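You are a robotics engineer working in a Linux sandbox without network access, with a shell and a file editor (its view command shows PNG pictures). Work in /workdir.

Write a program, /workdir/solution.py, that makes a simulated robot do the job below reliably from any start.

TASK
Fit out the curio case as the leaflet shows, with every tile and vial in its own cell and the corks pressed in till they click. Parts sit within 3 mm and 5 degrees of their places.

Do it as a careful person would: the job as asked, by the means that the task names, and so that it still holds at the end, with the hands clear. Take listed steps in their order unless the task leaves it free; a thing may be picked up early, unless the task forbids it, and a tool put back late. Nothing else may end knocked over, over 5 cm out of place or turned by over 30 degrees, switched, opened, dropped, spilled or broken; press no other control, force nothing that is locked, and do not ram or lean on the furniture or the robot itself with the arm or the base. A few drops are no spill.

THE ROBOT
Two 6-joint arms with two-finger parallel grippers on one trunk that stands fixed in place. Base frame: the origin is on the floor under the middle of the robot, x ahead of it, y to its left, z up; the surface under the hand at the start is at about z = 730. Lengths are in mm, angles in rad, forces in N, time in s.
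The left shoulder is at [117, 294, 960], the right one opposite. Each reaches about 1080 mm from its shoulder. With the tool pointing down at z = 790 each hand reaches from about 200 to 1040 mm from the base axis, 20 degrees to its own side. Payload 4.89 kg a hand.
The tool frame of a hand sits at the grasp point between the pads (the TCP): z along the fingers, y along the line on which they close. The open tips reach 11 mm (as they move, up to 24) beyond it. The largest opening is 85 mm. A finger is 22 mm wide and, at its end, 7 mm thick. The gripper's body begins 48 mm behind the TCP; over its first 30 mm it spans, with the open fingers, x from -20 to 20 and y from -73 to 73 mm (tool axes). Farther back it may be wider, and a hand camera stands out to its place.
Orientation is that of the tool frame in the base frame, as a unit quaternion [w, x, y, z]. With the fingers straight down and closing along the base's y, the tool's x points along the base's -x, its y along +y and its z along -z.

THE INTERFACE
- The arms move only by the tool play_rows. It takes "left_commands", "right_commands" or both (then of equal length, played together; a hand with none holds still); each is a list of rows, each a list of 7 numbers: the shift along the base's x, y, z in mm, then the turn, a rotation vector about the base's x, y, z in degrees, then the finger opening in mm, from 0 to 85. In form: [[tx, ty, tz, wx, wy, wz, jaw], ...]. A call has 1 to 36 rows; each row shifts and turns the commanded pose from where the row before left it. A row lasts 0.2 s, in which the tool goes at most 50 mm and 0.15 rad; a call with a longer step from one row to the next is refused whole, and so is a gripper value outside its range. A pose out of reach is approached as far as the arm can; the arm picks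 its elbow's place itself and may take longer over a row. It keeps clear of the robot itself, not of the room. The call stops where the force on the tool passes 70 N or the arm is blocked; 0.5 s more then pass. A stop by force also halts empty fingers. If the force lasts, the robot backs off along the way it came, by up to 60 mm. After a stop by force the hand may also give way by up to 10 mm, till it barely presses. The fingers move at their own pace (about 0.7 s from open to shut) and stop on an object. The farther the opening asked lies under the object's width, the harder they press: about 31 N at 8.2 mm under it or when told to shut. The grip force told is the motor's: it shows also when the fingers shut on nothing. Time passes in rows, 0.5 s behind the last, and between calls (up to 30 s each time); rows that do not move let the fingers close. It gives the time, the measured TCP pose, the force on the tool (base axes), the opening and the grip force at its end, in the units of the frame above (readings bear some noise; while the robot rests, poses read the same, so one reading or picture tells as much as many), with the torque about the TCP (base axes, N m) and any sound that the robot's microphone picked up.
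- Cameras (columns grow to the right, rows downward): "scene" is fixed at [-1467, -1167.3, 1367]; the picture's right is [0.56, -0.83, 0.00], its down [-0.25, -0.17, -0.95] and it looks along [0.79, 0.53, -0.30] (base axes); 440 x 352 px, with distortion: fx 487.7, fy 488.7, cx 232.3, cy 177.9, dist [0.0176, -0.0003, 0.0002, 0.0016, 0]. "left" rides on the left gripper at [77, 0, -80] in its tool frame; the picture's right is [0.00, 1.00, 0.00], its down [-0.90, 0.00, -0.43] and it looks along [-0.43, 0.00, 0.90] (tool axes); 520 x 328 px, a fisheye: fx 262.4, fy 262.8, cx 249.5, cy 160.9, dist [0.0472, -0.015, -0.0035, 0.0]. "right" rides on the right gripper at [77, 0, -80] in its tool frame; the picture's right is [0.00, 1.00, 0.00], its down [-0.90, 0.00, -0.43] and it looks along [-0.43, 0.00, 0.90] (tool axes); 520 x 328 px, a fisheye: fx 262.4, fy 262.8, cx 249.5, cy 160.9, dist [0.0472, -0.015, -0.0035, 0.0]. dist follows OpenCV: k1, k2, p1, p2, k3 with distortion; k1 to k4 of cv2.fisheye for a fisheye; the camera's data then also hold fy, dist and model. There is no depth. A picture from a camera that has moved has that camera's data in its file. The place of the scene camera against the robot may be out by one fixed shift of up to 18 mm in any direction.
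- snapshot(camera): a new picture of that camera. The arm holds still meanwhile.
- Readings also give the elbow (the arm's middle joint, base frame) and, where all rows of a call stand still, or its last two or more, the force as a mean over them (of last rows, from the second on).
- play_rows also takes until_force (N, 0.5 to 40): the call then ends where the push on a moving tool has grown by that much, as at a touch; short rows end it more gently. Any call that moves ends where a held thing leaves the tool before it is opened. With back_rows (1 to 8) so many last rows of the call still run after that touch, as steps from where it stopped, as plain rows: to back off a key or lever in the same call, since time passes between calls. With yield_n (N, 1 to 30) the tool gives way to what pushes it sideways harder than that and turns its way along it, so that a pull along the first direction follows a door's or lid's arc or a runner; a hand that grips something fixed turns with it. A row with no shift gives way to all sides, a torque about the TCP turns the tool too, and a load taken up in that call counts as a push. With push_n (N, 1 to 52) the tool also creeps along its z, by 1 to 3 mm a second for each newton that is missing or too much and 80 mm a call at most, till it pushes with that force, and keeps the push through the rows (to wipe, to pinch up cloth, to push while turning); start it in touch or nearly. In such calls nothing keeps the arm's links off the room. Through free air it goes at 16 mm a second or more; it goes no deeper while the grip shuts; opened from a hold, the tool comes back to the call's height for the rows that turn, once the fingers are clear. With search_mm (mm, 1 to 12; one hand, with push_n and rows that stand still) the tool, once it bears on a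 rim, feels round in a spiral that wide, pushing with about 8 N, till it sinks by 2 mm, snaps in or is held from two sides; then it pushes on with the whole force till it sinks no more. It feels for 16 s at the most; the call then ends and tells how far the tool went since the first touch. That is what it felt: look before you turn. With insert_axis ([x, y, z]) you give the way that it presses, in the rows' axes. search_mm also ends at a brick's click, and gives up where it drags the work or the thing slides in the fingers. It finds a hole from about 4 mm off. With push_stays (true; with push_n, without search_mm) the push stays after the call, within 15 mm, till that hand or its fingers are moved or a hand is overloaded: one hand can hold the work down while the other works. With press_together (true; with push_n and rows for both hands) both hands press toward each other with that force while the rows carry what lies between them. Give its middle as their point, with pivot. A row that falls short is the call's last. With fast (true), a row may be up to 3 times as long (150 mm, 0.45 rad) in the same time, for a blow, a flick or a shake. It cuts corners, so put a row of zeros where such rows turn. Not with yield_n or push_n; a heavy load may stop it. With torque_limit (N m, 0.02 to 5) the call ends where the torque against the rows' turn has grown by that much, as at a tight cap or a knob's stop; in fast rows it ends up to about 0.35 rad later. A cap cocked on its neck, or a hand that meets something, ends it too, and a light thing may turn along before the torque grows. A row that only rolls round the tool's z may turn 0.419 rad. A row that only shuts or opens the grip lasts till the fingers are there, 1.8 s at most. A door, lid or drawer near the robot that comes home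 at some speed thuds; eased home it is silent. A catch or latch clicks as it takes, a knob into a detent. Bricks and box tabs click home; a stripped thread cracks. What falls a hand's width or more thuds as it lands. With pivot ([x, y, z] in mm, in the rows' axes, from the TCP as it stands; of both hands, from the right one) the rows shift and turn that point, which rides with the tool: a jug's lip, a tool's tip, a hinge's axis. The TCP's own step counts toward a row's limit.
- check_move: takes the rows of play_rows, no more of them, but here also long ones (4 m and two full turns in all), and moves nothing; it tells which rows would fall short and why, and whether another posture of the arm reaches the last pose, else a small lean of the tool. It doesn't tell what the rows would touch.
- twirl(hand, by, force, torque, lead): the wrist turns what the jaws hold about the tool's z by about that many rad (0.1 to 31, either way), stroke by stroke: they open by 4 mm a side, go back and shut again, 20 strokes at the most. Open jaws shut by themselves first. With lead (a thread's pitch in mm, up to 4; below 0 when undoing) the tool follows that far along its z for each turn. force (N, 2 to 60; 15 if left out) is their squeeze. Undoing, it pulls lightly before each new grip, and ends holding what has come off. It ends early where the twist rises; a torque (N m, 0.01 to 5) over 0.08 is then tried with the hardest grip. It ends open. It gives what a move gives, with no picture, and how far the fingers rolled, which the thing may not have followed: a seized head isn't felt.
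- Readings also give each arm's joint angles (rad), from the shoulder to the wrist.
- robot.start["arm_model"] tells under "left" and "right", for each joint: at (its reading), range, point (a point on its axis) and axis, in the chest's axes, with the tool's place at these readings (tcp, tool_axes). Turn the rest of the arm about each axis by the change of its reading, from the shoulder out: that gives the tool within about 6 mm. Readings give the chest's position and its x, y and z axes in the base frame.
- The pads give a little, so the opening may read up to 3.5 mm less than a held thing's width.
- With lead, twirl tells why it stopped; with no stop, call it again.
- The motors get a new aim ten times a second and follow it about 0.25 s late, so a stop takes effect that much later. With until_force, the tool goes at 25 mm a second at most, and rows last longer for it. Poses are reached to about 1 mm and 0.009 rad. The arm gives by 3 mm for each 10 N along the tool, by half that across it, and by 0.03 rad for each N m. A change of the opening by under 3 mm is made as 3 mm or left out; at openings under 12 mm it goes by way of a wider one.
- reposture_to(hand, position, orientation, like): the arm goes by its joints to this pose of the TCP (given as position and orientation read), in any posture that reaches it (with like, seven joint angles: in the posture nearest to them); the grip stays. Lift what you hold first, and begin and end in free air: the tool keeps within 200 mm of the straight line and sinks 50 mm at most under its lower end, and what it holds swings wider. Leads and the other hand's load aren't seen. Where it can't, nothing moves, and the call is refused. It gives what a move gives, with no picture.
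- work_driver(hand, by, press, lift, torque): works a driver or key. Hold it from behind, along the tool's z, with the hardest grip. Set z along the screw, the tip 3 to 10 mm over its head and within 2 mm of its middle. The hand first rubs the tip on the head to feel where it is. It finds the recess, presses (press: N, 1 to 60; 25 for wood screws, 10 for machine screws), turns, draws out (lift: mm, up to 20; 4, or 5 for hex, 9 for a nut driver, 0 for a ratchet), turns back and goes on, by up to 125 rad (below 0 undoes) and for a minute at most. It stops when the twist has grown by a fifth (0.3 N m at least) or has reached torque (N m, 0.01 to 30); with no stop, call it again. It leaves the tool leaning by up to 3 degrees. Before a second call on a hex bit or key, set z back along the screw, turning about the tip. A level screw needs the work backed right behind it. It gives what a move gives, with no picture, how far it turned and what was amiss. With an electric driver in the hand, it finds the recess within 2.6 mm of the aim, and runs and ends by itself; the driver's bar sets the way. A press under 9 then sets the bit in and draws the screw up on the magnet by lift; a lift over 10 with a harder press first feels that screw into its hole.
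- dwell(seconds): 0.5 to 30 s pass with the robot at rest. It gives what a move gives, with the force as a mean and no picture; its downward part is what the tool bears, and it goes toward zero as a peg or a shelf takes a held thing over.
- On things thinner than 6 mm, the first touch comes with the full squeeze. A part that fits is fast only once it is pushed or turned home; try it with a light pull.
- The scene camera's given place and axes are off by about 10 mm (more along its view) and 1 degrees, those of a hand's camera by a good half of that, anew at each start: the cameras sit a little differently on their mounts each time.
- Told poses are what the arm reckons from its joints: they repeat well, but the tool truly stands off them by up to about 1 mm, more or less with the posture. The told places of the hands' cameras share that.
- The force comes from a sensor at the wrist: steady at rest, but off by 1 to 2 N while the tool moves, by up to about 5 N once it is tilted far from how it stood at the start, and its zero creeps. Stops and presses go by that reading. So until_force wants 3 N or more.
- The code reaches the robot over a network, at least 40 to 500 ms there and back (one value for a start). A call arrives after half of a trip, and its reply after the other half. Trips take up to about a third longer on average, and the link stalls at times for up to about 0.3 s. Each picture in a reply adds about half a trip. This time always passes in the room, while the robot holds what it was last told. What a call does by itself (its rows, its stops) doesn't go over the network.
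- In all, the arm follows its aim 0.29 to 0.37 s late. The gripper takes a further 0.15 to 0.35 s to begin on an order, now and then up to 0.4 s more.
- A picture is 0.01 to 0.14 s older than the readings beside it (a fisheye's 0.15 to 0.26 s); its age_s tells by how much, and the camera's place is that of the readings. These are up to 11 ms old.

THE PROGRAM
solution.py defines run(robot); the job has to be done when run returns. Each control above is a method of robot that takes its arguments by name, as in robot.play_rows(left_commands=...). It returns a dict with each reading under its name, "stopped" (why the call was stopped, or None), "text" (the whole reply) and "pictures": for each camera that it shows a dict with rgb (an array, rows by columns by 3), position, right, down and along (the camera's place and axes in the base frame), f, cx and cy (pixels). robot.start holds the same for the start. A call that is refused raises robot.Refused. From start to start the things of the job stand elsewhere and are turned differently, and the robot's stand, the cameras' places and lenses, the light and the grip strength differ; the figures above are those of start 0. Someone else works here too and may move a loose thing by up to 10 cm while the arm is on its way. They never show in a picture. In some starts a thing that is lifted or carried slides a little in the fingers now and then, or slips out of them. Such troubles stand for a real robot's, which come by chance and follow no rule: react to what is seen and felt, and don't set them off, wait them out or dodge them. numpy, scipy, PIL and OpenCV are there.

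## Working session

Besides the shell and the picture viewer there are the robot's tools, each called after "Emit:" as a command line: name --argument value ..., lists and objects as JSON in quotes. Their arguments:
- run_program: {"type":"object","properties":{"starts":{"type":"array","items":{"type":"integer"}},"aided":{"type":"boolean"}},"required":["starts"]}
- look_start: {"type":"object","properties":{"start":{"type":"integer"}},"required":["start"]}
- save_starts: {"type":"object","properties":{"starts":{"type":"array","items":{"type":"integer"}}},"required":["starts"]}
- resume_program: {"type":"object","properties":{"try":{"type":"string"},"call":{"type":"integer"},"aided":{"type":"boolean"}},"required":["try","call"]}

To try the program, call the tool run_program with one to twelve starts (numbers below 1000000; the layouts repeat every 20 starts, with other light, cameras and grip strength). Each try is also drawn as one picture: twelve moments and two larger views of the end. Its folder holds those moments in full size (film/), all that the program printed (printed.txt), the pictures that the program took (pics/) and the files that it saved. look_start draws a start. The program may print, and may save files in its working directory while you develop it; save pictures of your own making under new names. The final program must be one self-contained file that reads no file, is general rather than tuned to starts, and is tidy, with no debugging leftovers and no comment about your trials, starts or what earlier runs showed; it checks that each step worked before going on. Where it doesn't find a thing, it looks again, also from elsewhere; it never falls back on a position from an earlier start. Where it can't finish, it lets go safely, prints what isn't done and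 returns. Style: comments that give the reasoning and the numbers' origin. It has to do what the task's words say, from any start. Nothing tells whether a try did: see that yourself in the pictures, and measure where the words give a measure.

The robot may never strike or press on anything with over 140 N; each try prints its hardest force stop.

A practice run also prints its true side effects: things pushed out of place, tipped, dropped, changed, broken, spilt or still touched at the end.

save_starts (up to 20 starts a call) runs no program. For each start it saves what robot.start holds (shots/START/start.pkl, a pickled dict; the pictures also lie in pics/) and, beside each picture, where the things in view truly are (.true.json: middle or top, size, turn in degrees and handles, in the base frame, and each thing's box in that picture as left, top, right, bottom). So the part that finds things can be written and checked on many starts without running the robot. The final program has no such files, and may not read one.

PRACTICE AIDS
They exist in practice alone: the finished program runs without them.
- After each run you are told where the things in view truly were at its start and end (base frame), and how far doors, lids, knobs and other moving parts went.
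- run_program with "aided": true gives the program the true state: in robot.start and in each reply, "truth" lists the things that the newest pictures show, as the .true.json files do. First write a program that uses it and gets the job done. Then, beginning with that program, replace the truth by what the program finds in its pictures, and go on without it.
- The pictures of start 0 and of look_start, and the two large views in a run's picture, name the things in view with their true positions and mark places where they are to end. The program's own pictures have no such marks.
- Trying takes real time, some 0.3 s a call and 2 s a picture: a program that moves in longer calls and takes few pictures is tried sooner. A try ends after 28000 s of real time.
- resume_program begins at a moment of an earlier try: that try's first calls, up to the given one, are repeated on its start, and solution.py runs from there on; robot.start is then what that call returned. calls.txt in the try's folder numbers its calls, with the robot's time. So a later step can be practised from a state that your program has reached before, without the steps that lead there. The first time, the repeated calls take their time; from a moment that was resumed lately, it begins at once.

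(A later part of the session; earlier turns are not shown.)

```bash
cd /workdir; cat src/f_leaflet.py src/g_bench.py src/h_lost.py src/i_seat.py
```

```text
# ----------------------------------------------------------------------------------------------
# The leaflet, whose picture "from above" tells which tile goes where
# ----------------------------------------------------------------------------------------------
class Plan:
    """A four-cornered picture on the leaflet, read as if it showed the case from above."""

    def __init__(self, view, corners, contour):
        # With the lens's bend taken out the sides are straight; sharp corners are where they meet.
        corners, contour = view.rays(corners), view.rays(contour)
        sides = np.cross(corners, np.roll(corners, -1, 0))
        nearest = np.abs(contour @ (sides / np.linalg.norm(sides, axis=1)[:, None]).T).argmin(1)
        sides = np.array([np.linalg.svd(contour[nearest == i][2:-2], full_matrices=False)[2][-1]
                          for i in range(4)])
        rays = np.cross(np.roll(sides, 1, 0), sides)
        rays /= np.linalg.norm(rays, axis=1, keepdims=True) * np.sign(rays[:, 2:])
        # Turn the list so that it begins with the bottom edge, from left to right.
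        height = rays @ view.camera[2, :3]
        rays = np.roll(rays, -np.argmin(height + np.roll(height, -1)), 0)
        x, y = CASE_OUT
        self.view = view
        self.warp = cv2.getPerspectiveTransform(np.float32([(-x, -y), (x, -y), (x, y), (-x, y)]),
                                                np.float32(rays[:, :2] / rays[:, 2:]))
        # The bottom edge is level and of known length, which fixes its place in the room.
        ends = rays[:2] @ view.camera[:3, :3].T
        ends /= np.abs(ends[:, 2:])
        ends = view.eye + ends * 2 * x * PLAN_SCALE / distance(*ends)
        self.frame = flat_pose(*ends.mean(0), bearing(ends[1] - ends[0]))
        # Seen from straight above, a cell looks the same upside down; seen aslant, it does not.
        grid = box_corners(np.arange(-18, 19, 2), np.arange(-18, 19, 2), (0,))
        cells = np.array([self.colours(cell, grid) for cell in CELLS])
        self.symmetry = 1 - np.abs(cells - cells[:, ::-1]).sum() \
            / np.abs(cells - cells.mean(1, keepdims=True)).sum()

    def colours(self, cell, points):
        rays = np.c_[points[:, :2] + cell, np.ones(len(points))] @ self.warp.T
        return self.view.sample(self.view.project(rays, np.eye(4))[None])[0][0]

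    def looks(self, cell):
        return np.array([np.median(self.colours(cell, points), axis=0) for points in (TILE_FACE, KNOB_FACE)])

    def socket_match(self, cells, colours):
        """From -1 to 1: how well the hues of rings in these cells agree with the sockets'."""
        ring = circle((RING_R + HOLE_R) / 2)[:, 0]
        corners = box_corners((-18, 18), (-18, 18), (0,))
        hues = np.array([tint(self.colours(cell, ring).mean(0)) - tint(self.colours(cell, corners).mean(0))
                         for cell in cells])
        return np.min((hues * colours).sum(1) / np.linalg.norm(colours, axis=1)
                      / np.maximum(np.linalg.norm(hues, axis=1), 0.08))


def spot_plan(view):
    """The picture on white paper that is most like a plan of the case, or None."""
    paper = cv2.morphologyEx(cv2.blur(view.rgb.min(-1), (3, 3)), cv2.MORPH_CLOSE, np.ones((151, 151)))
    plans = []
    for level in (0.55, 0.7):
        ink = cv2.morphologyEx(np.uint8(brightness(view.rgb) < level * paper), cv2.MORPH_CLOSE, np.ones((3, 3)))
        for contour in cv2.findContours(ink, cv2.RETR_LIST, cv2.CHAIN_APPROX_NONE)[0]:
            hull = cv2.convexHull(contour, clockwise=True)
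            corners = cv2.approxPolyDP(hull, 0.04 * cv2.arcLength(hull, True), True)[:, 0]
            if len(corners) == 4 and cv2.contourArea(contour) > max(900, 0.85 * cv2.contourArea(hull)) \
                    and view.clear[contour[:, 0, 1], contour[:, 0, 0]].all():
                plans.append(Plan(view, corners, contour[:, 0]))
    return max((plan for plan in plans if plan.symmetry > 0.15), key=lambda plan: plan.symmetry, default=None)


def traits(looks):
    """Numbers to compare a set of tiles by, from the colours of their faces and knobs. Each tile
    counts only against the rest of its set, since print is paler than paint and lit otherwise."""
    both = shade_free(np.array(looks))
    both = ((both - both.mean(0)) * [[1.0], [0.6]]).reshape(len(looks), -1)
    return both / np.sqrt((both ** 2).sum(1).mean())


# ----------------------------------------------------------------------------------------------
# What stands where. Things count as boxes: the frame of the foot, two half sizes and the height.
# ----------------------------------------------------------------------------------------------
class Bench:
    def __init__(self, case, facing_):
        self.case, self.facing, self.ground = case, facing_, case[2, 3] + MAT_Z
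        self.leaflet, self.parts, self.mat_tint = None, [], None
        (x, y), wall = CASE_OUT, WALL / 2
        self.fixtures = [(case @ pose(MAT_Z * UP), x, y, FLOOR_Z - MAT_Z)]
        for side in (1, -1):
            self.fixtures += [(case @ pose((side * (x - wall), 0, MAT_Z)), wall, y, -MAT_Z),
                              (case @ pose((0, side * (y - wall), MAT_Z)), x, wall, -MAT_Z)]

    def others(self, part):
        return [other for other in self.parts if other is not part and other.frame is not None]

    def boxes(self, without):
        return self.fixtures + [(part.frame, *block) for part in self.others(without) for block in part.blocks]

    def before_leaflet(self, points, margin):
        """Which points are clear of the leaflet, an A3 sheet that leans back by 30 degrees and
        has the plan at its lower right."""
        if self.leaflet is None:
            return np.ones(np.shape(points)[:-1], bool)
        x, y, z = np.moveaxis(local(self.leaflet, points), -1, 0)
        return (y < np.maximum(z, 0) * np.tan(np.radians(30)) - margin) | (np.abs(x + 90) > 220 + margin)

    def room(self, points, without):
        """The least distance from these points to anything, below 0 if one is inside."""
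        gaps = [(np.abs(local(frame, points) - height / 2 * UP) - (half_x, half_y, height / 2)).max(1).min()
                for frame, half_x, half_y, height in self.boxes(without)]
        return min(*gaps, points[:, 2].min() - self.ground, np.where(self.before_leaflet(points, 10), 99, -99).min())

    def beside(self, points, boxes):
        """For each box, how far the points lie beside it, seen from above; and the box's top."""
        return (np.array([(np.abs(local(frame, points)[..., :2]) - (half_x, half_y)).max(-1)
                          for frame, half_x, half_y, _ in boxes]),
                np.array([frame[2, 3] + height - self.ground for frame, _, _, height in boxes]))

    def heights(self, points, boxes, reach):
        """How far above the mat the tallest box within reach of each point ends."""
        gaps, tops = self.beside(points, boxes)
        return ((gaps < reach).T * tops).T.max(0)

    def vacant(self, point, part):
        """Whether a part's middle might be at a point, and not another part that is known."""
        boxes = [(other.frame, *other.blocks[0]) for other in self.others(part)]
        return not boxes or self.beside(point, boxes)[0].min() > 4

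    def span(self):
        """The least and most x and y, in the case's frame, at which parts stood: all on the mat."""
        homes = local(self.case, [part.home[:3, 3] for part in self.parts] + [self.case[:3, 3]])[:, :2]
        return homes.min(0), homes.max(0)

    def on_mat(self, points):
        (low, high), points = self.span(), local(self.case, points)[..., :2]
        return ((points > low - 15) & (points < high + 15)).all(-1)

    def grid(self):
        xs, ys = (np.arange(low, high + 3, 6.0) for low, high in zip(*self.span()))
        return carry(self.case, box_corners(xs, ys, (MAT_Z,))).reshape(len(xs), len(ys), 3)

    def open_spots(self, part):
        """The six places to set a part down that have most room and are nearest, and what each lacks."""
        points = self.grid().reshape(-1, 3)
        room = self.beside(points, self.boxes(part))[0].min(0)
        lack, spots = 60 - np.minimum(room, 60) + 0.03 * distance(points, part.frame[:3, 3]), []
        for _ in range(6):
            spots.append((points[lack.argmin()], lack.min()))
            lack[distance(points, spots[-1][0]) < 60] = np.inf
        return spots

    def route(self, part, start, end):
        """A way to carry a part that keeps over the bare mat as far as it can: what slips there
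        lands flat, and on nothing else."""
        grid = self.grid()
        points, index = grid.reshape(-1, 3), np.arange(grid[..., 0].size).reshape(grid.shape[:2])
        cost = 1 + sum((self.heights(points, self.boxes(part), part.blocks[0][0] + margin) / 14) ** 2
                       for margin in (0, 8))
        pairs = np.hstack([[a.ravel(), b.ravel()] for a, b in (
            (index[1:], index[:-1]), (index[:, 1:], index[:, :-1]),
            (index[1:, 1:], index[:-1, :-1]), (index[1:, :-1], index[:-1, 1:]))])
        graph = coo_matrix((distance(*points[pairs]) * cost[pairs].mean(0), pairs), (index.size,) * 2)
        at, goal = (distance(points[:, :2], point[:2]).argmin() for point in (start, end))
        onward, way = dijkstra(graph, directed=False, indices=goal, return_predecessors=True)[1], []
        while at != goal:
            way.append(points[at])
            at = onward[at]
        return way[2::2]


# ----------------------------------------------------------------------------------------------
# A part that has fallen may lie anyhow. Its pose is the one in which its shape best covers its
# colours, and no more than that, in pictures from several sides, while it rests on something.
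# ----------------------------------------------------------------------------------------------
class Shape:
    """Points on a part's surface and just outside it, with their normals and what they should show."""

    def __init__(self, part):
        rows = []

        def add(points, normals, paint, weight):
            rows.append(np.c_[points, normals + 0 * points, np.tile((paint, weight), (len(points), 1))])

        for ring, low, high, paints in part.prisms:
            points, out = ring[:, 0], np.cross(ring[:, 1], UP)
            width = distance(points, np.roll(points, 1, 0)).mean()
            inset = min(3.0, (points * out).sum(1).min())
            for z in low + (high - low) * np.array([0.2, 0.8]):
                add(points + z * UP, out, paints[1], width * (high - low) / 2)
                add(points + z * UP + 1.7 * out, out, OUTSIDE, width)
            for z, up, paint in ((low, -UP, paints[0]), (high, UP, paints[2])):
                if paint is not None:
                    add(points - inset * out + z * UP, up, paint, width * (points * out).sum(1).mean() / 2)
                    for slant in (0.92 * out + 0.38 * up, 0.38 * out + 0.92 * up):
                        add(points + z * UP + 1.7 * slant, slant, OUTSIDE, width)
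        for normal in (-UP, UP) if isinstance(part, Tile) else ():
            add(part.marks, normal, MARK, 1.0)
        for yaw in (0, 90, 180, 270) if isinstance(part, Tile) else (90, 270):
            add(part.marks, heading(yaw), MARK, 1.0)
        rows = np.vstack(rows).astype(np.float32)
        self.paint, self.weight = rows[:, 6].astype(int), rows[:, 7]
        self.groups = np.float32([self.paint < OUTSIDE, self.paint == OUTSIDE, self.paint == MARK]).T
        self.middle = np.float32(part.centre * UP)
        self.points, self.normals = rows[:, :3] - self.middle, rows[:, 3:6]
        self.solid = np.float32(np.vstack([self.points[self.paint < OUTSIDE], part.tips - self.middle]))

    def scores(self, layers, middles, rotations):
        """Up to about 1: how well each pose explains the pictures."""
        points = self.points @ rotations.transpose(0, 2, 1) + middles[:, None]
        total = 0
        for layer in layers:
            toward = layer.eye - middles
            toward = np.einsum("ni,nij->nj", toward / np.linalg.norm(toward, axis=1)[:, None], rotations)
            facing_ = toward @ self.normals.T
            # Surface counts by the area that it shows, the outside only along the silhouette.
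            weight = self.weight * np.maximum(np.where(self.paint == OUTSIDE, 1 - np.abs(facing_) / 0.45, facing_), 0)
            means = (weight * layer.read(points, self.paint)) @ self.groups / (weight @ self.groups + 0.5)
            total = total + means @ (1.0, 0.8, 0.25)
        return total / len(layers)


class Layers:
    """A picture as maps, on the ground's plane, of how well it shows each of a part's paints."""

    def __init__(self, view, spot, half, part, mat_tint):
        top = TopView(view, pose(spot), half, half, 0.7)
        rgb = top.rgb * 100 / mat_level(view, mat_tint)
        tints, level = tint(rgb), brightness(rgb)

        def like(paint, strength=1.0):
            # Faces turned from the light are down to a third as bright as those turned up.
            astray = distance(tints, strength * tint(paint)) / (0.06 + 0.22 * np.linalg.norm(tint(paint)))
            return np.exp(-astray ** 2.5) * np.interp(level / brightness(paint), (0.15, 0.3, 1.6, 2.2), (0, 1, 1, 0))

        dark = np.interp(level, (60, 80), (1, 0)) * np.interp(distance(tints, DARK_TINT), (0.12, 0.22), (1, 0))
        maps = [like(part.paint), like(part.paint, 0.62), dark]
        marks = 1 - maps[OWN] if part.mark_paint is None else like(part.mark_paint)
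        self.any = np.max([maps[paint] for *_, paints in part.prisms for paint in paints if paint is not None], axis=0)
        unseen = np.reshape((0.35, 0.35, 0.35, -0.25, 0.0), (5, 1, 1))
        self.maps = np.float32(np.where(top.clear, maps + [-self.any, marks - 0.5], unseen))
        self.eye, self.corner, self.step = np.float32(view.eye), np.float32(top.points[0, 0]), top.step

    def read(self, points, which):
        sight = points - self.eye
        flat = (self.eye - self.corner)[:2] + sight[..., :2] * ((self.corner[2] - self.eye[2]) / sight[..., 2:])
        index = np.clip(flat / self.step + 0.5, 0, self.maps.shape[1] - 1).astype(np.int32)
        return self.maps[which, index[..., 1], index[..., 0]]


class Relief:
    """The bench round a spot as two height maps: what is surely solid, and what may bear a part."""

    def __init__(self, bench, part, spot, half):
        ticks = np.arange(-half, half, 1.0)
        points = spot + box_corners(ticks, ticks, (0,))
        # A loose vial or cork may have been knocked aside; but one cork must not pass for another.
        sure = bench.fixtures + [(other.frame, *box) for other in bench.others(part) for box in other.cores
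                                 if other.done or other.swing or type(other) is type(part)]
        low = bench.heights(points, sure, -1.0)
        # Beyond the parts' places the mat may have ended.
        low[(low == 0) & ~bench.on_mat(points)] = -MAT_T
        self.maps = np.float32([low, bench.heights(points, bench.boxes(part), 4.0)]).reshape(2, len(ticks), -1)
        self.corner = np.float32(points[0])

    def gaps(self, points):
        points = points - self.corner
        index = np.clip(points[..., :2] + 0.5, 0, self.maps.shape[1] - 1).astype(np.int32)
        return points[..., 2] - self.maps[:, index[..., 0], index[..., 1]]

    def faults(self, middles, arms):
        """In mm: how deep a body sinks into things, and how far it could tip before it is borne."""
        low, high = self.gaps(middles[:, None] + arms)
        ways = np.float32([heading(yaw) for yaw in range(0, 360, 60)])
        tips = np.where(arms @ ways.T > -2, high[..., None], 99).min(1).max(1)
        return np.maximum(-low.min(1) - 1, 0) + np.clip(tips - 1.5, 0, 8) / 2


def mat_level(view, mat_tint):
    """How bright the mat is in a picture; the exposure changes from one to the next."""
    rgb = view.rgb[::4, ::4][view.clear[::4, ::4] > 0]
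    return np.median(brightness(rgb[np.argsort(distance(tint(rgb), mat_tint))[:len(rgb) // 8]]))


def locate(part, views, spot, radius, bench):
    """The best pose for a part within a radius of a spot on the ground, and its score."""
    shape, random, count = Shape(part), np.random.default_rng(len(views)), 20000
    half = radius + part.blocks[0][0]
    layers = [Layers(view, spot, half + 60, part, bench.mat_tint) for view in views]
    relief = Relief(bench, part, spot, half + 20)
    # Seeds are thickest in free space where all pictures show one of the part's colours.
    places = np.float32(spot + random.uniform((-radius, -radius, -MAT_T), (radius, radius, 75), (500000, 3)))
    odds = np.prod([0.03 - layer.read(places, OUTSIDE) for layer in layers], axis=0, dtype=float)
    odds *= relief.gaps(places)[0] > 2
    middles, others = random.choice(places, (2, count), p=odds / odds.sum())
    # Most things come to rest upright or on their side.
    yaws, spins, tilts = random.uniform(0, 360, (3, count))
    tilts = np.choose(random.integers(0, 3, count), [0, 90, tilts / 2]) + random.normal(0, 5, count)
    if isinstance(part, Divider):
        # So long a thing must be lined up to a degree or two: it is laid through two seeds.
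        along = others - middles
        yaws, spins = bearing(along.T), -np.degrees(np.arctan2(along[:, 2], np.hypot(*along.T[:2]) + 30))
        middles = middles + along * random.uniform(0.2, 0.8, (count, 1))
        rotations = Rotation.from_euler("ZYX", np.c_[yaws, spins, tilts], degrees=True).as_matrix()
    else:
        middles = middles + random.normal(0, part.blocks[0][1] / 2, (count, 3))
        rotations = Rotation.from_euler("ZXZ", np.c_[yaws, tilts, spins], degrees=True).as_matrix()

    def rate(middles, rotations):
        middles, rotations = np.float32(middles), np.float32(rotations)
        return shape.scores(layers, middles, rotations) \
            - 0.04 * relief.faults(middles, shape.solid @ rotations.transpose(0, 2, 1))

    def rate_all():
        return np.concatenate([rate(middles[i:i + 400], rotations[i:i + 400]) for i in range(0, len(middles), 400)])

    # The best seeds each climb by random steps, which shrink as the field is thinned out. Some
    # steps are half turns, which leave the silhouette nearly as it is.
    scores = rate_all()
    sizes = shape.points.std(0)
    arms = np.sqrt((sizes ** 2).sum() - sizes ** 2)
    for step, kept in zip(np.geomspace(5, 0.3, 36), np.geomspace(300, 5, 36).astype(int)):
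        best = np.argsort(-scores)[:kept]
        tries = max(10, 1500 // kept)
        steps = random.normal(0, step, (kept, tries, 6)) * (random.random((kept, tries, 6)) < 0.6)
        steps[:, :4] = 0
        steps[:, 1:4, 3:] = np.diag(np.pi * arms)
        steps = steps.reshape(-1, 6)
        middles, rotations = middles[best].repeat(tries, 0), rotations[best].repeat(tries, 0)
        middles = middles + np.einsum("nij,nj->ni", rotations, steps[:, :3] * np.maximum(1, sizes / 12))
        rotations = rotations @ Rotation.from_rotvec(steps[:, 3:] / arms).as_matrix()
        scores = rate_all()
        best = scores.reshape(kept, tries).argmax(1) + np.arange(kept) * tries
        middles, rotations, scores = middles[best], rotations[best], scores[best]
    best = scores.argmax()
    return pose(middles[best], rotations[best]) @ pose(-shape.middle), scores[best]


# ----------------------------------------------------------------------------------------------
# Getting a held part into its seat. The arm's aim moves in steps of about 1 mm, more than most of
# the fits leave, so the last millimetre is found by touch. A part may have slid down in the
# fingers, so each is first lowered slowly from well above, and no depth is expected exactly.
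# ----------------------------------------------------------------------------------------------
class Load:
    """A part in the hand, over its seat."""

    def __init__(self, hand, part, held, seat):
        self.hand, self.part, self.held = hand, part, held
        self.mouth = seat @ pose(part.depth * UP)      # the part's frame as it begins to go in

    def tool_for(self, x=0.0, y=0.0, z=0.0, pitch=0.0, yaw=0.0):
        return self.mouth @ nudge((x, y, z, 0, pitch, yaw)) @ np.linalg.inv(self.held)

    def offset(self, point=(0, 0, 0)):
        """Where the part's foot, or another of its points, now is from the mouth."""
        return local(self.mouth, carry(self.hand.tool @ self.held, point))

    def lower(self, x, y, z, force):
        """Down till it touches; gives the height at which it did."""
        if not self.hand.touch(self.tool_for(x, y, z), force):
            raise Trouble("it met nothing where it was lowered")
        return self.offset()[2]


def sweep(count, width, phase=0.0):
    """To and fro, eight rows to the round: slow enough for the arm to follow."""
    return width * np.sin(np.arange(1, count + 1) * np.pi / 4 + phase)


def seat_divider(load, case):
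    """One end at a time: with both at once, the first to catch would tip the divider in the grip."""
    hand, half = load.hand, load.part.half

    def ends_at(along, front, back, front_aside=0.0, back_aside=0.0):
        return load.tool_for(along, (front_aside + back_aside) / 2, (front + back) / 2,
                             *np.degrees(np.array([back - front, front_aside - back_aside]) / (2 * half)))

    # Pressed on the nearer wall that runs along it, it comes level in the fingers and tells how
    # high it sits in them.
    middle = local(load.mouth, case[:3, 3])[1]
    wall = middle - np.copysign(CASE_OUT[1 if half == LONG_HALF else 0] - WALL / 2, middle)
    hand.go(load.tool_for(0, wall, HOVER), speed=10)
    load.held = load.held @ pose(-load.lower(0, wall, -12, 10) * UP)
    # Its front end against the wall beside the slot tells where it sits lengthwise.
    hand.go(moved(hand.aim, 10 * UP), ends_at(-13, 8, 24, 9, 9), ends_at(-13, -4, 24, 9, 9), speed=10)
    if not hand.touch(ends_at(7, -4, 24, 9, 9), 4):
        raise Trouble("its end did not meet the wall")
    load.held = load.held @ pose((half - SLOT_GRIP - load.offset((half, 0, 4))[0], 0, 0))
    # Drawn back by 1 mm, the front end has room both ways in its slot.
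    hand.go(ends_at(-6, -4, 24, 9, 9), ends_at(-6, 4, 20, 9, 9), ends_at(-1, 2, 14), speed=5)
    hand.trace([ends_at(-1, z, z + 12, y, y) for y, z in zip(sweep(20, 2.2), np.linspace(0, -4, 20))], until_force=25)
    # With the front end against the back of its slot, the other end is over its own.
    along = load.offset()[0] if hand.touch(ends_at(4, -4, 8), 4) else 0.5
    hand.trace([ends_at(along, -4, z) for z in (5, 2)]
               + [ends_at(along, -4, z, 0, y) for y, z in zip(sweep(24, 3.0), np.linspace(0.5, -4, 24))], until_force=25)
    # Small circles on the way down let the notches of crossing dividers find each other. The
    # fingertips stop 4.5 mm below the rim, short of the sockets.
    along -= 0.5
    depth = -np.clip(local(load.held, tip_length(hand.gap) * UP)[2] + 4.5, 11, 18)
    circles = zip(sweep(24, 1.0, np.pi / 2), sweep(24, 1.0), np.linspace(-9, depth, 24))
    hand.trace([load.tool_for(along, 0, -8)] + [load.tool_for(along + x, y, z) for x, y, z in circles]
               + [load.tool_for(along, 0, depth)], until_force=25)
    if load.offset()[2] > depth + 2:
        raise Trouble("it did not go into its slots")


def seat_tile(load):
    """A cell leaves 1 mm all round. Where the tile meets a wall's top, lift it and try beside."""
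    above = HOVER
    for x, y in 1.2 * np.array([(0, 0), (1, 1), (-1, -1), (1, -1), (-1, 1), (1.5, 0), (-1.5, 0), (0, 1.5), (0, -1.5)]):
        load.hand.go(load.tool_for(x, y, above))
        height = load.lower(x, y, FLOOR_Z - 6, 4)
        if FLOOR_Z + 1.5 < height < -6:
            height = load.lower(x, y, FLOOR_Z - 6, 8)
        if height < -9:
            return
        above = max(height, 0) + 4
        load.hand.go(load.tool_for(x, y, above))
    raise Trouble("it did not go into its cell")


def seat_round(load):
    """A vial or a cork. More than half in, it has found its hole; else the hand feels round."""
    depth = load.part.depth
    load.hand.go(load.tool_for(0, 0, HOVER))
    if load.lower(0, 0, -depth - 6, 4) > -depth / 2:
        load.hand.play([np.zeros(6)] * 3, push_n=10, search_mm=3, insert_axis=[0, 0, -1])
        if load.offset()[2] > -depth / 2:
            raise Trouble("it did not go into its hole")
```

```bash
cd /workdir; sed -n 1,260p src/j_job.py
```

```text
# ----------------------------------------------------------------------------------------------
# The job
# ----------------------------------------------------------------------------------------------
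class Job:
    def __init__(self, robot):
        self.hands = [Hand(robot, side) for side in ("left", "right")]
        self.hand = self.helper = self.bench = None
        self.grip = self.held = None          # how the part is held, and its frame in the tool's

    # -- getting to know the bench ---------------------------------------------------------------
    def prepare(self):
        """Find the case, read the leaflet, and list the parts in the order of its steps."""
        self.hand, case, sockets = find_case(self.hands)
        self.helper = next(hand for hand in self.hands if hand is not self.hand)
        case, views = measure_case(self.hand, case, sockets)
        bench = self.bench = Bench(case, facing(self.hand, case))
        # With the TCP this high, the fingertips are 40 mm above the tallest thing, a corked vial.
        self.clear_z = case[2, 3] + 105

        def tint_along(outline):
            return tint(np.median(np.vstack([view.colours(carry(case, outline[:, 0])) for view in views]), axis=0))

        bench.mat_tint = tint_along(rectangle(CASE_OUT[0] + 20, CASE_OUT[1] + 20, MAT_Z * UP))
        colours = np.array([tint_along(circle((RING_R + HOLE_R) / 2, (*cell, SOCKET_Z))) for cell in sockets])
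        self.read_leaflet(sockets, colours)
        bench.fixtures += [(bench.case @ pose((*cell, FLOOR_Z)), SOCKET_HALF, SOCKET_HALF, SOCKET_Z - FLOOR_Z)
                           for cell in self.sockets]
        vials = sorted(zip(self.sockets, colours), key=lambda vial: -vial[0][0])
        bench.parts = (
            [Divider("a long divider", flat_pose(0, y, FLOOR_Z, 0), LONG_HALF) for y in (PITCH / 2, -PITCH / 2)]
            + [Divider("a short divider", flat_pose(x, 0, FLOOR_Z, 90), SHORT_HALF) for x in (PITCH, 0, -PITCH)]
            + [Tile(f"the tile for {cell_name(cell)}", pose((*cell, FLOOR_Z))) for cell in CELLS if cell not in self.sockets]
            + [Vial(f"the vial for {cell_name(cell)}", pose((*cell, FLOOR_Z)), colour) for cell, colour in vials]
            + [Cork(f"the cork for {cell_name(cell)}", pose((*cell, FLOOR_Z + VIAL_H - Cork.depth))) for cell, _ in vials])
        self.tiles = [part for part in bench.parts if isinstance(part, Tile)]
        self.take_stock()

    def look_at(self, point, range_, yaw, leans):
        """A picture with the fingers wide open, from the first lean that is in reach; or None."""
        hand = self.hand
        for lean in leans:
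            target = hand.looking_at(point, range_, yaw, lean)
            if self.bench.room(carry(target, hand.hull(85)), None) > 20 and hand.reaches(target):
                hand.jaw = 85.0
                hand.travel(target, self.clear_z)
                return hand.look()
        return None

    def read_leaflet(self, sockets, colours):
        """Find the plan, and turn the case's frame so that its sockets lie as the plan has them."""
        bench = self.bench
        for swing in (0, 35, -35, 70, -70, 105, -105):
            yaw = bench.facing + swing
            view = self.look_at(bench.case[:3, 3] + 250 * heading(yaw), 380, yaw, (20, 30))
            plan = view and spot_plan(view)
            if not plan:
                continue
            view = self.look_at(plan.frame[:3, 3] + 50 * UP, 250, bearing(plan.frame[:3, 1]), (25, 35))
            self.plan = (view and spot_plan(view)) or plan
            for sign in (1, -1):
                self.sockets = [(sign * x, sign * y) for x, y in sockets]
                if self.plan.socket_match(self.sockets, colours) > 0.5:
                    bench.case, bench.leaflet = bench.case @ flat_pose(0, 0, 0, 90 - 90 * sign), self.plan.frame
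                    return
        raise Trouble("the leaflet was not found")

    def lookouts(self, near=None):
        """Points all round the case that cover the bench, beginning with one that is given."""
        bench = self.bench
        points = list(carry(flat_pose(*bench.case[:2, 3], bench.ground, bench.facing), [(x, y, 0) for x, y in (
            (50, -260), (-70, -260), (-90, 0), (-70, 260), (50, 260), (0, 400), (130, 0), (0, -400), (-240, 0),
            (-10, 200), (-10, -200), (-160, 130), (-160, -130), (150, 150), (150, -150), (0, 0))]))
        return points if near is None else \
            [np.r_[near[:2], bench.ground]] + sorted(points, key=lambda point: distance(point, near))

    def survey(self, near=None):
        for point in self.lookouts(near):
            view = self.look_at(point, 320, self.bench.facing, (-15, 0, 15, 30))
            if view:
                yield view

    def take_stock(self):
        """Find every part; the tiles first, whose knobs might else pass for other things."""
        bench, views, tiles = self.bench, [], []
        for view in self.survey():
            views.append(view)
            if self.tiles[0].frame is None and not self.sort_tiles(view, tiles):
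                continue
            for view, part in product(views, bench.parts):
                if part.frame is None:
                    part.frame = self.spot(part, view)
            views.clear()
            if all(part.frame is not None for part in bench.parts):
                break
        else:
            raise Trouble(f"{next(p for p in self.tiles + bench.parts if p.frame is None).name} was not found")
        for part in bench.parts:
            part.home = part.frame
            if isinstance(part, Divider):
                bench.fixtures += [(part.home @ pose((end * (part.half - 13), 0, 0)), *CHOCKS) for end in (1, -1)]

    def sort_tiles(self, view, found):
        """Add a picture's tiles to those found. Once they match the plan's, give each its cell."""
        tile = self.tiles[0]
        for frame in tile.sightings(view, self.bench):
            looks = tile.looks_in(view, frame)
            if looks is not None and all(distance(frame[:3, 3], other[:3, 3]) > 30 for other, _ in found):
                found.append((frame, looks))
        if len(found) < len(self.tiles):
            return False
        printed = traits([self.plan.looks(tile.seat[:2, 3]) for tile in self.tiles])
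        unlike = distance(printed[:, None], traits([looks for _, looks in found]))
        rows, columns = linear_sum_assignment(unlike)
        if unlike[rows, columns].max() > 0.55:
            return False
        for tile, column in zip(self.tiles, columns):
            tile.frame, tile.looks = found[column]
            tile.paint, tile.mark_paint = tile.looks
        return True

    def spot(self, part, view):
        """The frame of a part that stands on the mat in this picture, or None."""
        return next((frame for frame in part.sightings(view, self.bench) if self.is_it(part, view, frame)), None)

    def is_it(self, part, view, frame):
        """Tiles share their shape: one is known by being more like itself than like the others."""
        if not isinstance(part, Tile):
            return True
        looks = part.looks_in(view, frame)
        if looks is None:
            return False
        both = traits([looks] + [tile.looks for tile in self.tiles])
        unlike = distance(both[1:], both[0])
        return self.tiles[unlike.argmin()] is part and unlike.min() < 0.6

    def find_moved(self, part):
        for view in self.survey(part.frame[:3, 3] + 40 * heading(self.bench.facing)):
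            frame = self.spot(part, view)
            if frame is not None:
                part.frame = frame
                return
        part.fallen = True
        raise Trouble("it stands nowhere on the mat")

    def look_round(self, part, spot, radius):
        """The likeliest pose of a fallen part near a spot, and its score, from five sides."""
        spot, views = np.r_[spot[:2], self.bench.ground], []
        for yaw, leans in ((0, (-25, -10, 5)), (0, (15, 25)), (90, (10, -5)), (180, (10, -5)), (-90, (10, -5))):
            for yaw in self.bench.facing + yaw + np.array([0, -35, 35]):
                view = self.look_at(spot + 10 * UP + 15 * heading(yaw), 210, yaw, leans)
                if view:
                    views.append(view)
                    break
        return locate(part, views, spot, radius, self.bench) if len(views) > 1 else (part.frame, 0.0)

    def find_fallen(self, part):
        """Search outward from where a part was last known to be; round things may roll far."""
        bench, best = self.bench, (None, part.sure_score - 0.08)
        for spot in self.lookouts(part.middle_point()):
            frame, score = self.look_round(part, spot, 110)
            middle = carry(frame, part.centre * UP)
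            best = max(best, (frame, score), key=lambda found: found[1])
            # What is doubtful, or lies off the pictures' middle, gets a closer look.
            doubt = score - part.sure_score
            if doubt > -0.1 and (doubt < 0.1 or distance(middle[:2], spot[:2]) > 40):
                best = max(best, self.look_round(part, middle, max(30, part.blocks[0][0])), key=lambda found: found[1])
            if best[1] > part.sure_score:
                break
        if best[0] is None:
            raise Lost(f"{part.name} has fallen and is nowhere to be seen")
        part.frame = best[0]
        # If it stands upright on the mat, it can be taken like any other.
        if tilt_of(part.frame[:3, 2]) < (4 if isinstance(part, Divider) else 13) and abs(part.frame[2, 3] - bench.ground) < 4:
            upright = flat_pose(*part.middle_point()[:2], bench.ground, bearing(part.frame[:3, 0]))
            view = self.look_at(upright[:3, 3], 220, bench.facing, (0, 10, 25))
            frame, share = part.fit(view, upright) if view else (None, 0)
            if share > part.least_share and distance(frame[:3, 3], upright[:3, 3]) < 4:
                part.frame, part.fallen = frame, False

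    # -- handling --------------------------------------------------------------------------------
    def strain(self, tool):
        """What speaks against a pose of the tool: its lean, and fingers that point toward the arm's
        foot or, if they point down, a camera that looks that way."""
        lean = tilt_of(-tool[:3, 2])
        askew = abs(wrap(bearing(tool[:3, 2] - 0.1 * tool[:3, 0]) - outward(self.hand, tool[:3, 3])))
        return 10 * lean + askew if lean < 63 else np.inf

    def can_work(self, tool, gap, part, squeeze=0.5):
        """Whether the hand can come to a pose along its fingers, and leave it straight up."""
        way, hull = [tool @ pose(-back * UP) for back in (0, 25, 50, 75)], self.hand.hull(gap)
        return (all(self.bench.room(carry(step, hull), part) > -squeeze for step in way)
                and self.hand.reaches(tool, way[-1], moved(tool, 75 * UP)))

    def choose_grip(self, part, goals):
        """The easiest grip that can take a part and bring it to one of goals(part, grip), which are
        frames with a cost; and that goal."""
        choices = []
        for grip in part.grips():
            strain = self.strain(part.frame @ grip.tool) + 20 * grip.cost
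            if np.isfinite(strain):
                choices += [(strain + self.strain(goal @ grip.tool) + cost, grip, goal) for goal, cost in goals(part, grip)]
        choices = sorted((choice for choice in choices if np.isfinite(choice[0])), key=lambda choice: choice[0])
        # Boxes are larger than the things in them. So if no way is clear, a tight one is tried by feel.
        for squeeze in (0.5, 4, 8, 14):
            can_take = {}
            for _, grip, goal in choices:
                if grip not in can_take:
                    can_take[grip] = self.can_work(part.frame @ grip.tool, grip.opening, part, squeeze)
                if can_take[grip] and self.can_work(goal @ grip.tool, grip.widths[1] + 4, part):
                    return grip, goal
        raise Trouble("there is no way to get at it")

    def seat_goals(self, part, grip):
        """Into the seat, turned as little as may be. A divider that cannot be held upright goes to
        where the other hand can reach its end: 170 mm up, so that the wrist clears the table."""
        if not isinstance(part, Divider) or grip.tool[2, 2] < -0.9:
            return [(moved(seat, part.short_by * UP), 3 * abs(wrap(bearing(seat[:3, 1]) - bearing(part.frame[:3, 1]))))
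                    for seat in part.seats(self.bench.case)]
        goals = []
        for spot, lack in self.bench.open_spots(part):
            # This hand's camera is on the far side. Its sideways lean saves the other a full half turn.
            yaw = outward(self.helper, spot)
            goal = pose(spot + 195 * UP, tool_axes(yaw + 180) @ turn(25, 0, 0)) @ np.linalg.inv(grip.tool)
            if (carry(goal, part.centre * UP) - spot) @ heading(yaw) < 1:
                goals += [(goal, 3000 + 10 * lack)] * self.helper.reaches(self.end_grips(part, goal)[1])
        return goals

    def rest_goals(self, part, grip):
        """Upright on the open mat; failing that, on its side there with its top toward the arm,
        from where another grip can stand it up."""
        goals = []
        for lean in (0, 20, 30, 45, 60, -20, -45):
            frame = pose((0, 0, 0), tool_axes(0, lean) @ grip.tool[:3, :3].T)
            tilt = tilt_of(frame[:3, 2])
            if tilt > part.steady and abs(tilt - 90) > 16:
                continue
            # The fingers may reach lower than the part, which then drops the rest of the way.
            low = carry(frame, part.corners())[:, 2].min()
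            drop = max(0.0, low - carry(frame @ grip.tool, self.hand.hull(grip.widths[1] + 4))[:, 2].min())
            frame[:3, 3] = (drop - low) * UP - frame[:3, 2] * (part.centre, part.centre, 0)
            if drop > 12:
                continue
            for yaw in self.bench.facing + np.arange(-90, 91, 30):
                turned = flat_pose(0, 0, 0, yaw) @ frame
                cost = 20 * tilt if tilt <= part.steady else 6000 + 1000 * turned[:3, 2] @ heading(self.bench.facing)
                goals += [(moved(turned, spot), cost + 60 * drop + 15 * lack) for spot, lack in self.spots]
        return goals

    def sight(self, part):
        """From where the hand is, make sure of a standing part and its place, or find it anew."""
        view = self.hand.look()
        frame, share = part.fit(view, part.frame)
        if share < 0.7 * part.least_share or not self.is_it(part, view, frame):
            self.find_moved(part)
            raise Trouble("it was not where it had been seen")
        part.frame = frame
        return view

    def grasp(self, part, grip):
        hand = self.hand
```

```bash
cd /workdir; sed -n 260,500p src/j_job.py; cat dev/devhead.py dev/sm.sh dev/ed.py
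```

```text
        hand = self.hand
        hand.jaw, part.pressed, hand.heard = grip.opening, False, ""
        hand.travel(part.frame @ grip.tool @ pose(-75 * UP), self.clear_z)
        for back in (38, 30):
            if not part.fallen:
                view = self.sight(part)
                if isinstance(part, Tile) and back == 38:
                    part.portrait = part.likeness(view)
            hand.go(part.frame @ grip.tool @ pose(-back * UP))
        if hand.touch(part.frame @ grip.tool, 5):
            # Round a fallen part the fingertips may well meet what it lies on.
            near = part.fallen and distance(hand.at, (part.frame @ grip.tool)[:3, 3]) < 8
            hand.go(hand.aim @ pose((-1 if near else -30) * UP))
            if not near:
                part.fallen = True
                raise Trouble("the fingers met something")
        hand.set_jaw(0)
        # The jaws bring the part into their middle, and a flat one into line with them.
        self.grip, self.held = grip, np.linalg.inv(hand.tool) @ part.frame
        self.held[1, 3] = np.linalg.inv(grip.tool)[1, 3]
        if isinstance(part, Divider):
            self.held[:3, :3] = grip.tool[:3, :3].T
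        if not self.holds():
            self.release()
            part.fallen = True
            raise Trouble("the fingers did not shut on it")

    def holds(self):
        return self.grip is not None and self.grip.widths[0] < self.hand.gap < self.grip.widths[1]

    def carry_to(self, part, frame):
        """Lift the held part 12 mm above all else, take it over that frame and lower it there.
        At 50 mm a second, what slips has too little way on it to topple when it lands."""
        hand, bench = self.hand, self.bench
        start = hand.aim @ self.held
        above = max(box[0][2, 3] + box[3] for box in bench.boxes(part)) + 12
        lifted = [moved(end, max(0, above - carry(end, part.corners())[:, 2].min()) * UP) @ np.linalg.inv(self.held)
                  for end in (start, frame)]
        hand.go(lifted[0], speed=15)
        way = [] if isinstance(part, Divider) else bench.route(part, start[:3, 3], frame[:3, 3])
        offsets = np.linspace(lifted[0][:3, 3] - start[:3, 3], lifted[1][:3, 3] - frame[:3, 3], len(way))
        offsets[:, 2] = max(end[2, 3] for end in lifted) - bench.ground
        hand.swing_to(lifted[1], [point + offset for point, offset in zip(way, offsets)], speed=10)
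        hand.go(frame @ np.linalg.inv(self.held), speed=15)

    def release(self):
        self.grip = None
        self.hand.set_jaw(self.hand.gap + 8)
        self.hand.go(self.hand.aim @ pose(-30 * UP))

    def set_down(self, part, frame):
        self.carry_to(part, moved(frame, HOVER * UP))
        self.hand.touch(moved(self.hand.aim, -(HOVER + 15) * UP), 4)
        part.frame = frame
        self.release()

    def end_grips(self, part, frame):
        """The other hand's pose to take a divider at that frame by the faces of its last 22 mm, and
        the pose that then holds it upright; and the divider's frame there."""
        middle = carry(frame, part.centre * UP)
        away = outward(self.helper, middle)
        yaw = away + wrap(bearing(frame[:3, 0]) - away, 180)
        upright = flat_pose(*(middle - part.centre * UP), bearing(frame[:3, 0]))
        holding = pose(middle - (part.half - 22 + tip_length(DIVIDER_T)) * heading(yaw), tool_axes(yaw, 90))
        return frame @ np.linalg.inv(upright) @ holding, holding, upright

    def turn_up(self, part, frame):
        """Have the other hand roll the held divider upright, and take it back from above."""
        hand, helper = self.hand, self.helper
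        self.carry_to(part, frame)
        taking, holding, upright = self.end_grips(part, hand.tool @ self.held)
        try:
            helper.jaw = 30.0
            helper.swing_to(holding @ pose(-90 * UP))
            helper.go(taking @ pose(-90 * UP), taking @ pose(-40 * UP))
            if helper.touch(taking, 6):
                raise Trouble("the other hand ran into it")
            helper.set_jaw(0)
            if not 1.5 < helper.gap < 6:
                raise Trouble("the other hand did not get hold of it")
            part.frame = upright
            self.release()
            hand.go(hand.aim @ pose(-45 * UP))
            helper.go(holding)
            self.grasp(part, max((grip for grip in part.grips() if grip.cost == 0 and grip.tool[2, 2] < -0.9),
                                 key=lambda grip: (upright @ grip.tool)[:3, 0] @ holding[:3, 2]))
        finally:
            helper.set_jaw(30)
            helper.go(helper.aim @ pose(-90 * UP), holding @ pose(-90 * UP))
            park(helper)

    def insert(self, part, seat):
        hand, bench = self.hand, self.bench
        self.carry_to(part, seat @ pose((part.depth + HOVER) * UP))
        for tries_left in (2, 1, 0):
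            # Measured anew from here, the case is free of this posture's share of the arm's error.
            view = hand.look()
            case, _ = fit_outline([view], bench.case, lambda *_: [(case_outline(self.sockets), None)],
                                  (1, 1, 0, 0, 0, 0.1), (2, 1.2))
            if isinstance(part, Tile):
                # A knob with facets turns in the closing fingers, and the tile's near edge shows it.
                held = hand.tool @ self.held
                seen, share = fit_outline([view], slide_outline(view, held, part.outlines, 4, 12), part.outlines,
                                          (1, 1, 3, 0, 0, 12), (2, 1.2))
                if share > 0.35:
                    self.held = self.held @ flat_pose(0, 0, 0, wrap(bearing(seen[:3, 0]) - bearing(held[:3, 0])))
            load = Load(hand, part, self.held, case @ np.linalg.inv(bench.case) @ seat)
            try:
                if isinstance(part, Divider):
                    return seat_divider(load, case)
                return seat_tile(load) if isinstance(part, Tile) else seat_round(load)
            except Trouble:
                # A divider finds its place in the fingers by touch; anything else is taken anew.
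                if not (isinstance(part, Divider) and self.holds() and tries_left):
                    raise
                self.held = load.held
                hand.go(moved(hand.aim, (HOVER - load.offset()[2]) * UP), speed=4)

    def press(self, part):
        """Feel with the fingertips that a part is as low as it should be; push a cork till it clicks."""
        hand = self.hand
        hand.set_jaw(0)
        top = pose(carry(part.frame, (part.blocks[0][2] + tip_length(0)) * UP), hand.aim[:3, :3])
        hand.go(moved(top, 22 * UP))
        hand.touch(moved(top, -6 * UP), 8 if isinstance(part, Divider) else 4)
        proud = hand.at[2] - top[2, 3]
        if not -3 < proud < (7 if isinstance(part, Cork) else 1.5):
            raise Trouble("it does not sit in its place")
        for force in (30, 45) if isinstance(part, Cork) else ():
            if "snap" not in hand.heard:
                hand.play([np.zeros(6)] * 10, push_n=force)
        if isinstance(part, Cork) and "snap" not in hand.heard:
            raise Trouble("it did not click")

    def advance(self, part):
        """One try to bring a part home or, if it has fallen over, at least to stand it up."""
        hand, bench = self.hand, self.bench
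        if part.fallen:
            self.find_fallen(part)
        seat = part.seat_taken(bench.case) if part.fallen and not part.pressed else None
        if seat is not None:
            part.frame, part.pressed = seat, True
            if not isinstance(part, Tile):
                yaw = bearing(seat[:3, 0]) if part.swing else bench.facing
                hand.travel(pose((*seat[:2, 3], self.clear_z), tool_axes(bench.facing + wrap(yaw - bench.facing, 180))), self.clear_z)
                self.press(part)
        elif part.fallen and not isinstance(part, Divider):
            self.spots = bench.open_spots(part)
            grip, goal = self.choose_grip(part, self.rest_goals)
            self.grasp(part, grip)
            return self.set_down(part, goal)
        else:
            self.put_in(part)
        part.fallen, part.done = False, True

    def put_in(self, part):
        hand = self.hand
        if not part.swing:
            part.frame = flat_pose(*part.frame[:3, 3], self.bench.facing)
        grip, goal = self.choose_grip(part, self.seat_goals)
        self.grasp(part, grip)
        if tilt_of(goal[:3, 2]) > 10:
            self.turn_up(part, goal)
            grip = self.grip
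            goal = min((goal for goal, _ in self.seat_goals(part, grip)), key=lambda goal: self.strain(goal @ grip.tool))
        seat = moved(goal, -part.short_by * UP)
        self.insert(part, seat)
        part.frame, part.fallen = seat, True
        self.release()
        if not isinstance(part, Tile):
            return self.press(part)
        hand.go(seat @ grip.tool @ pose(-75 * UP))
        if not part.as_portrayed(hand.look()):
            raise Trouble("it does not look to lie flat in its cell")

    def let_go(self, part):
        """After trouble: set a part down if it is still held, else note where it was lost."""
        hand = self.hand
        with suppress(Trouble):
            hand.play([np.zeros(6)] * 2)
            if self.holds():
                hand.go(moved(hand.aim, 25 * UP), speed=4)
                frame = pose(self.bench.open_spots(part)[0][0], (hand.tool @ self.held)[:3, :3])
                frame = moved(frame, (self.bench.ground - carry(frame, part.corners())[:, 2].min()) * UP)
                if isinstance(part, Divider) and tilt_of(frame[:3, 2]) < 10:
                    frame = part.home @ flat_pose(0, 0, 0, 180 * (part.home[:3, 0] @ frame[:3, 0] < 0))
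                self.set_down(part, frame)
        with suppress(Trouble):
            if self.holds():
                hand.touch(moved(hand.aim, -120 * UP), 4)
        if self.grip is not None:
            middle = carry(hand.tool @ self.held, part.centre * UP)
            part.frame, part.fallen = pose((*middle[:2], self.bench.ground)), True
            with suppress(Trouble):
                self.release()

    def work(self):
        self.prepare()
        for part in self.bench.parts:
            for _ in range(12):
                try:
                    self.advance(part)
                except Lost:
                    raise
                except Trouble as trouble:
                    print(f"{part.name}: {trouble}")
                    self.let_go(part)
                if part.done:
                    break
            else:
                raise Trouble(f"{part.name} could not be put in")


def cell_name(cell):
    row, column = divmod(CELLS.index(cell), 4)
    return f"row {row + 1}, column {4 - column}"


def run(robot):
    job = Job(robot)
    try:
        job.work()
        print("The case is fitted out.")
    except (Trouble, robot.Refused) as trouble:
        left = ", ".join(part.name for part in job.bench.parts if not part.done) if job.bench else ""
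        print(f"Stopped: {trouble}. Not done: {left or 'everything'}.")
    for hand in job.hands:
        with suppress(Trouble, robot.Refused):
            hand.rise(TABLE_Z + 200)

import pickle, sys, builtins, traceback
np.set_printoptions(suppress=True,precision=2,linewidth=200)
U=np.array([1,1,0])/2**.5; V=np.array([1,-1,0])/2**.5
def W(u,v,z): return u*U+v*V+z*UP
def uvz(p): p=np.asarray(p); return np.stack([p@U,p@V,p[...,2]],-1)
def desc(F): return f"{uvz(F[:3,3])} yaw {bearing(F[:3,0]):.2f} tilt {np.degrees(np.arccos(np.clip(F[2,2],-1,1))):.2f}"
LOG=[]; CUR=[None]; TAG=['']; JOB=[None]; TRACE=open('trace.txt','w')
def note(*a): builtins.print(*a,file=TRACE,flush=True)
def print(*a): builtins.print(str(a[0])[:700 if 'Traceback' in a[0] or 'File' in a[0] else 130],*a[1:]); note('!!',*a)
def caller():
    f=sys._getframe(2); names=[]
    while f:
        n=f.f_code.co_name
        if n not in ('play','go','touch','trace','travel','swing_to','rise','set_jaw','look','wrapped','look_at','lower','<listcomp>'): names.append(n)
        f=f.f_back
    return names[0]
def look(self):
    rep=self.robot.snapshot(camera=self.side); p=dict(rep['pictures'][self.side]); job=JOB[0]
    p.update(tcp=self.at.copy(),R=self.tool[:3,:3].copy(),gap=self.gap,tag=caller(),m=self.mount_error.copy(),truth=rep.get('truth'),t=self.reply['t'])
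    if job is not None and CUR[0] is not None:
        part=CUR[0]
        p.update(part=part.name,kind=type(part).__name__,frame=part.frame,seat=part.seat,case=job.bench.case,held=job.held,fallen=part.fallen,paint=part.paint,idx=job.bench.parts.index(part),frames=[q.frame for q in job.bench.parts])
    LOG.append(p); note(f"   look {len(LOG)-1} {p['tag']}")
    return self.view_of(rep)
Hand.look=look
_play=Hand.play
def play(self,steps,**o):
    out=_play(self,steps,**o); r=self.reply; c=caller()
    if o or out or r.get('heard') or not np.any(steps) or c.startswith('seat'):
        note(f"   {r['t']:6.1f} {self.side[0]} {c:12s} uvz{uvz(self.at)} gap {self.gap:.1f} F{np.array([self.force@U,self.force@V,self.force[2]]).round(1)} {' '.join(f'{k[:5]}={v}' for k,v in o.items())} {("HIT" if "as much as was asked" in out else out[:120]) if out else ""} {r.get('heard') or ''}")
        if 'push_n' in o: note('      ',r['text'][:600].replace('\n',' | '))
    return out
Hand.play=play
_put=Job.advance
def advance(self,part):
    CUR[0]=part; note('==',part.name); return _put(self,part)
Job.advance=advance
_lr=Job.look_round
def lr(self,part,spot,radius):
    f,s=_lr(self,part,spot,radius); t=[x for x in self.hand.reply.get('truth') or [] if type(part).__name__.lower() in x['name']]
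    note(f"   located {desc(f)} mid {uvz(carry(f,part.centre*UP))} score {s:.2f}"); return f,s
Job.look_round=lr
_init=Job.__init__
def init(self,robot): _init(self,robot); JOB[0]=self
Job.__init__=init
_fit=Part.fit
def fit(self,view,frame):
    f,s=_fit(self,view,frame)
    if sys._getframe(1).f_code.co_name not in('<listcomp>','sightings'): note(f"   fit {desc(f)} share {s:.2f}")
    return f,s
Part.fit=fit
_cg=Job.choose_grip
def cg(self,part,goals):
    import time; t=time.process_time(); g,goal=_cg(self,part,goals); a,b=part.frame@g.tool,goal@g.tool
    note(f"   grip cost {g.cost} w{g.widths} lean {tilt_of(-a[:3,2]):.0f}>{tilt_of(-b[:3,2]):.0f} cam {bearing(-a[:3,0]):.0f}>{bearing(-b[:3,0]):.0f} goal {desc(goal)} {time.process_time()-t:.1f}s")
    return g,goal
Job.choose_grip=cg
def dump(**k): pickle.dump(dict(pics=LOG,**k),open('log.pkl','wb'))
_run=run
def run(robot):
    try: _run(robot)
    except Exception: print(traceback.format_exc()[-700:])
    finally:
        j=JOB[0]; b=getattr(j,'bench',None); dump(case=b and b.case,sockets=getattr(j,'sockets',None),bench=b and {**vars(b),'parts':[(type(q).__name__,vars(q)) for q in b.parts]})
#!/bin/bash
# summary of a run's trace
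sed -e 's/  */ /g' /workdir/runs/$1/trace.txt | grep -E -- "^==|^!!|^>>|located|grip cost|turn_up|set_down|press|${2:-XXXX}" | grep -v "push_n\|sound" | awk -v all="${3:-0}" '/^==/{if(bad||all)printf "%s",buf; buf=""; bad=0} {buf=buf $0 "\n"} /^!!|located|^>>/{bad=1} END{if(bad||all)printf "%s",buf}' | cut -c1-140
def sub(p,*pairs):
    p='/workdir/'+p; s=open(p).read()
    for a,b in pairs:
        assert s.count(a)==1,(p,a,s.count(a))
        s=s.replace(a,b)
    open(p,'w').write(s)
def between(p,a,b,new):
    p='/workdir/'+p; s=open(p).read(); i=s.index(a); j=s.index(b,i) if b else len(s)
    open(p,'w').write(s[:i]+new+s[j:])
```

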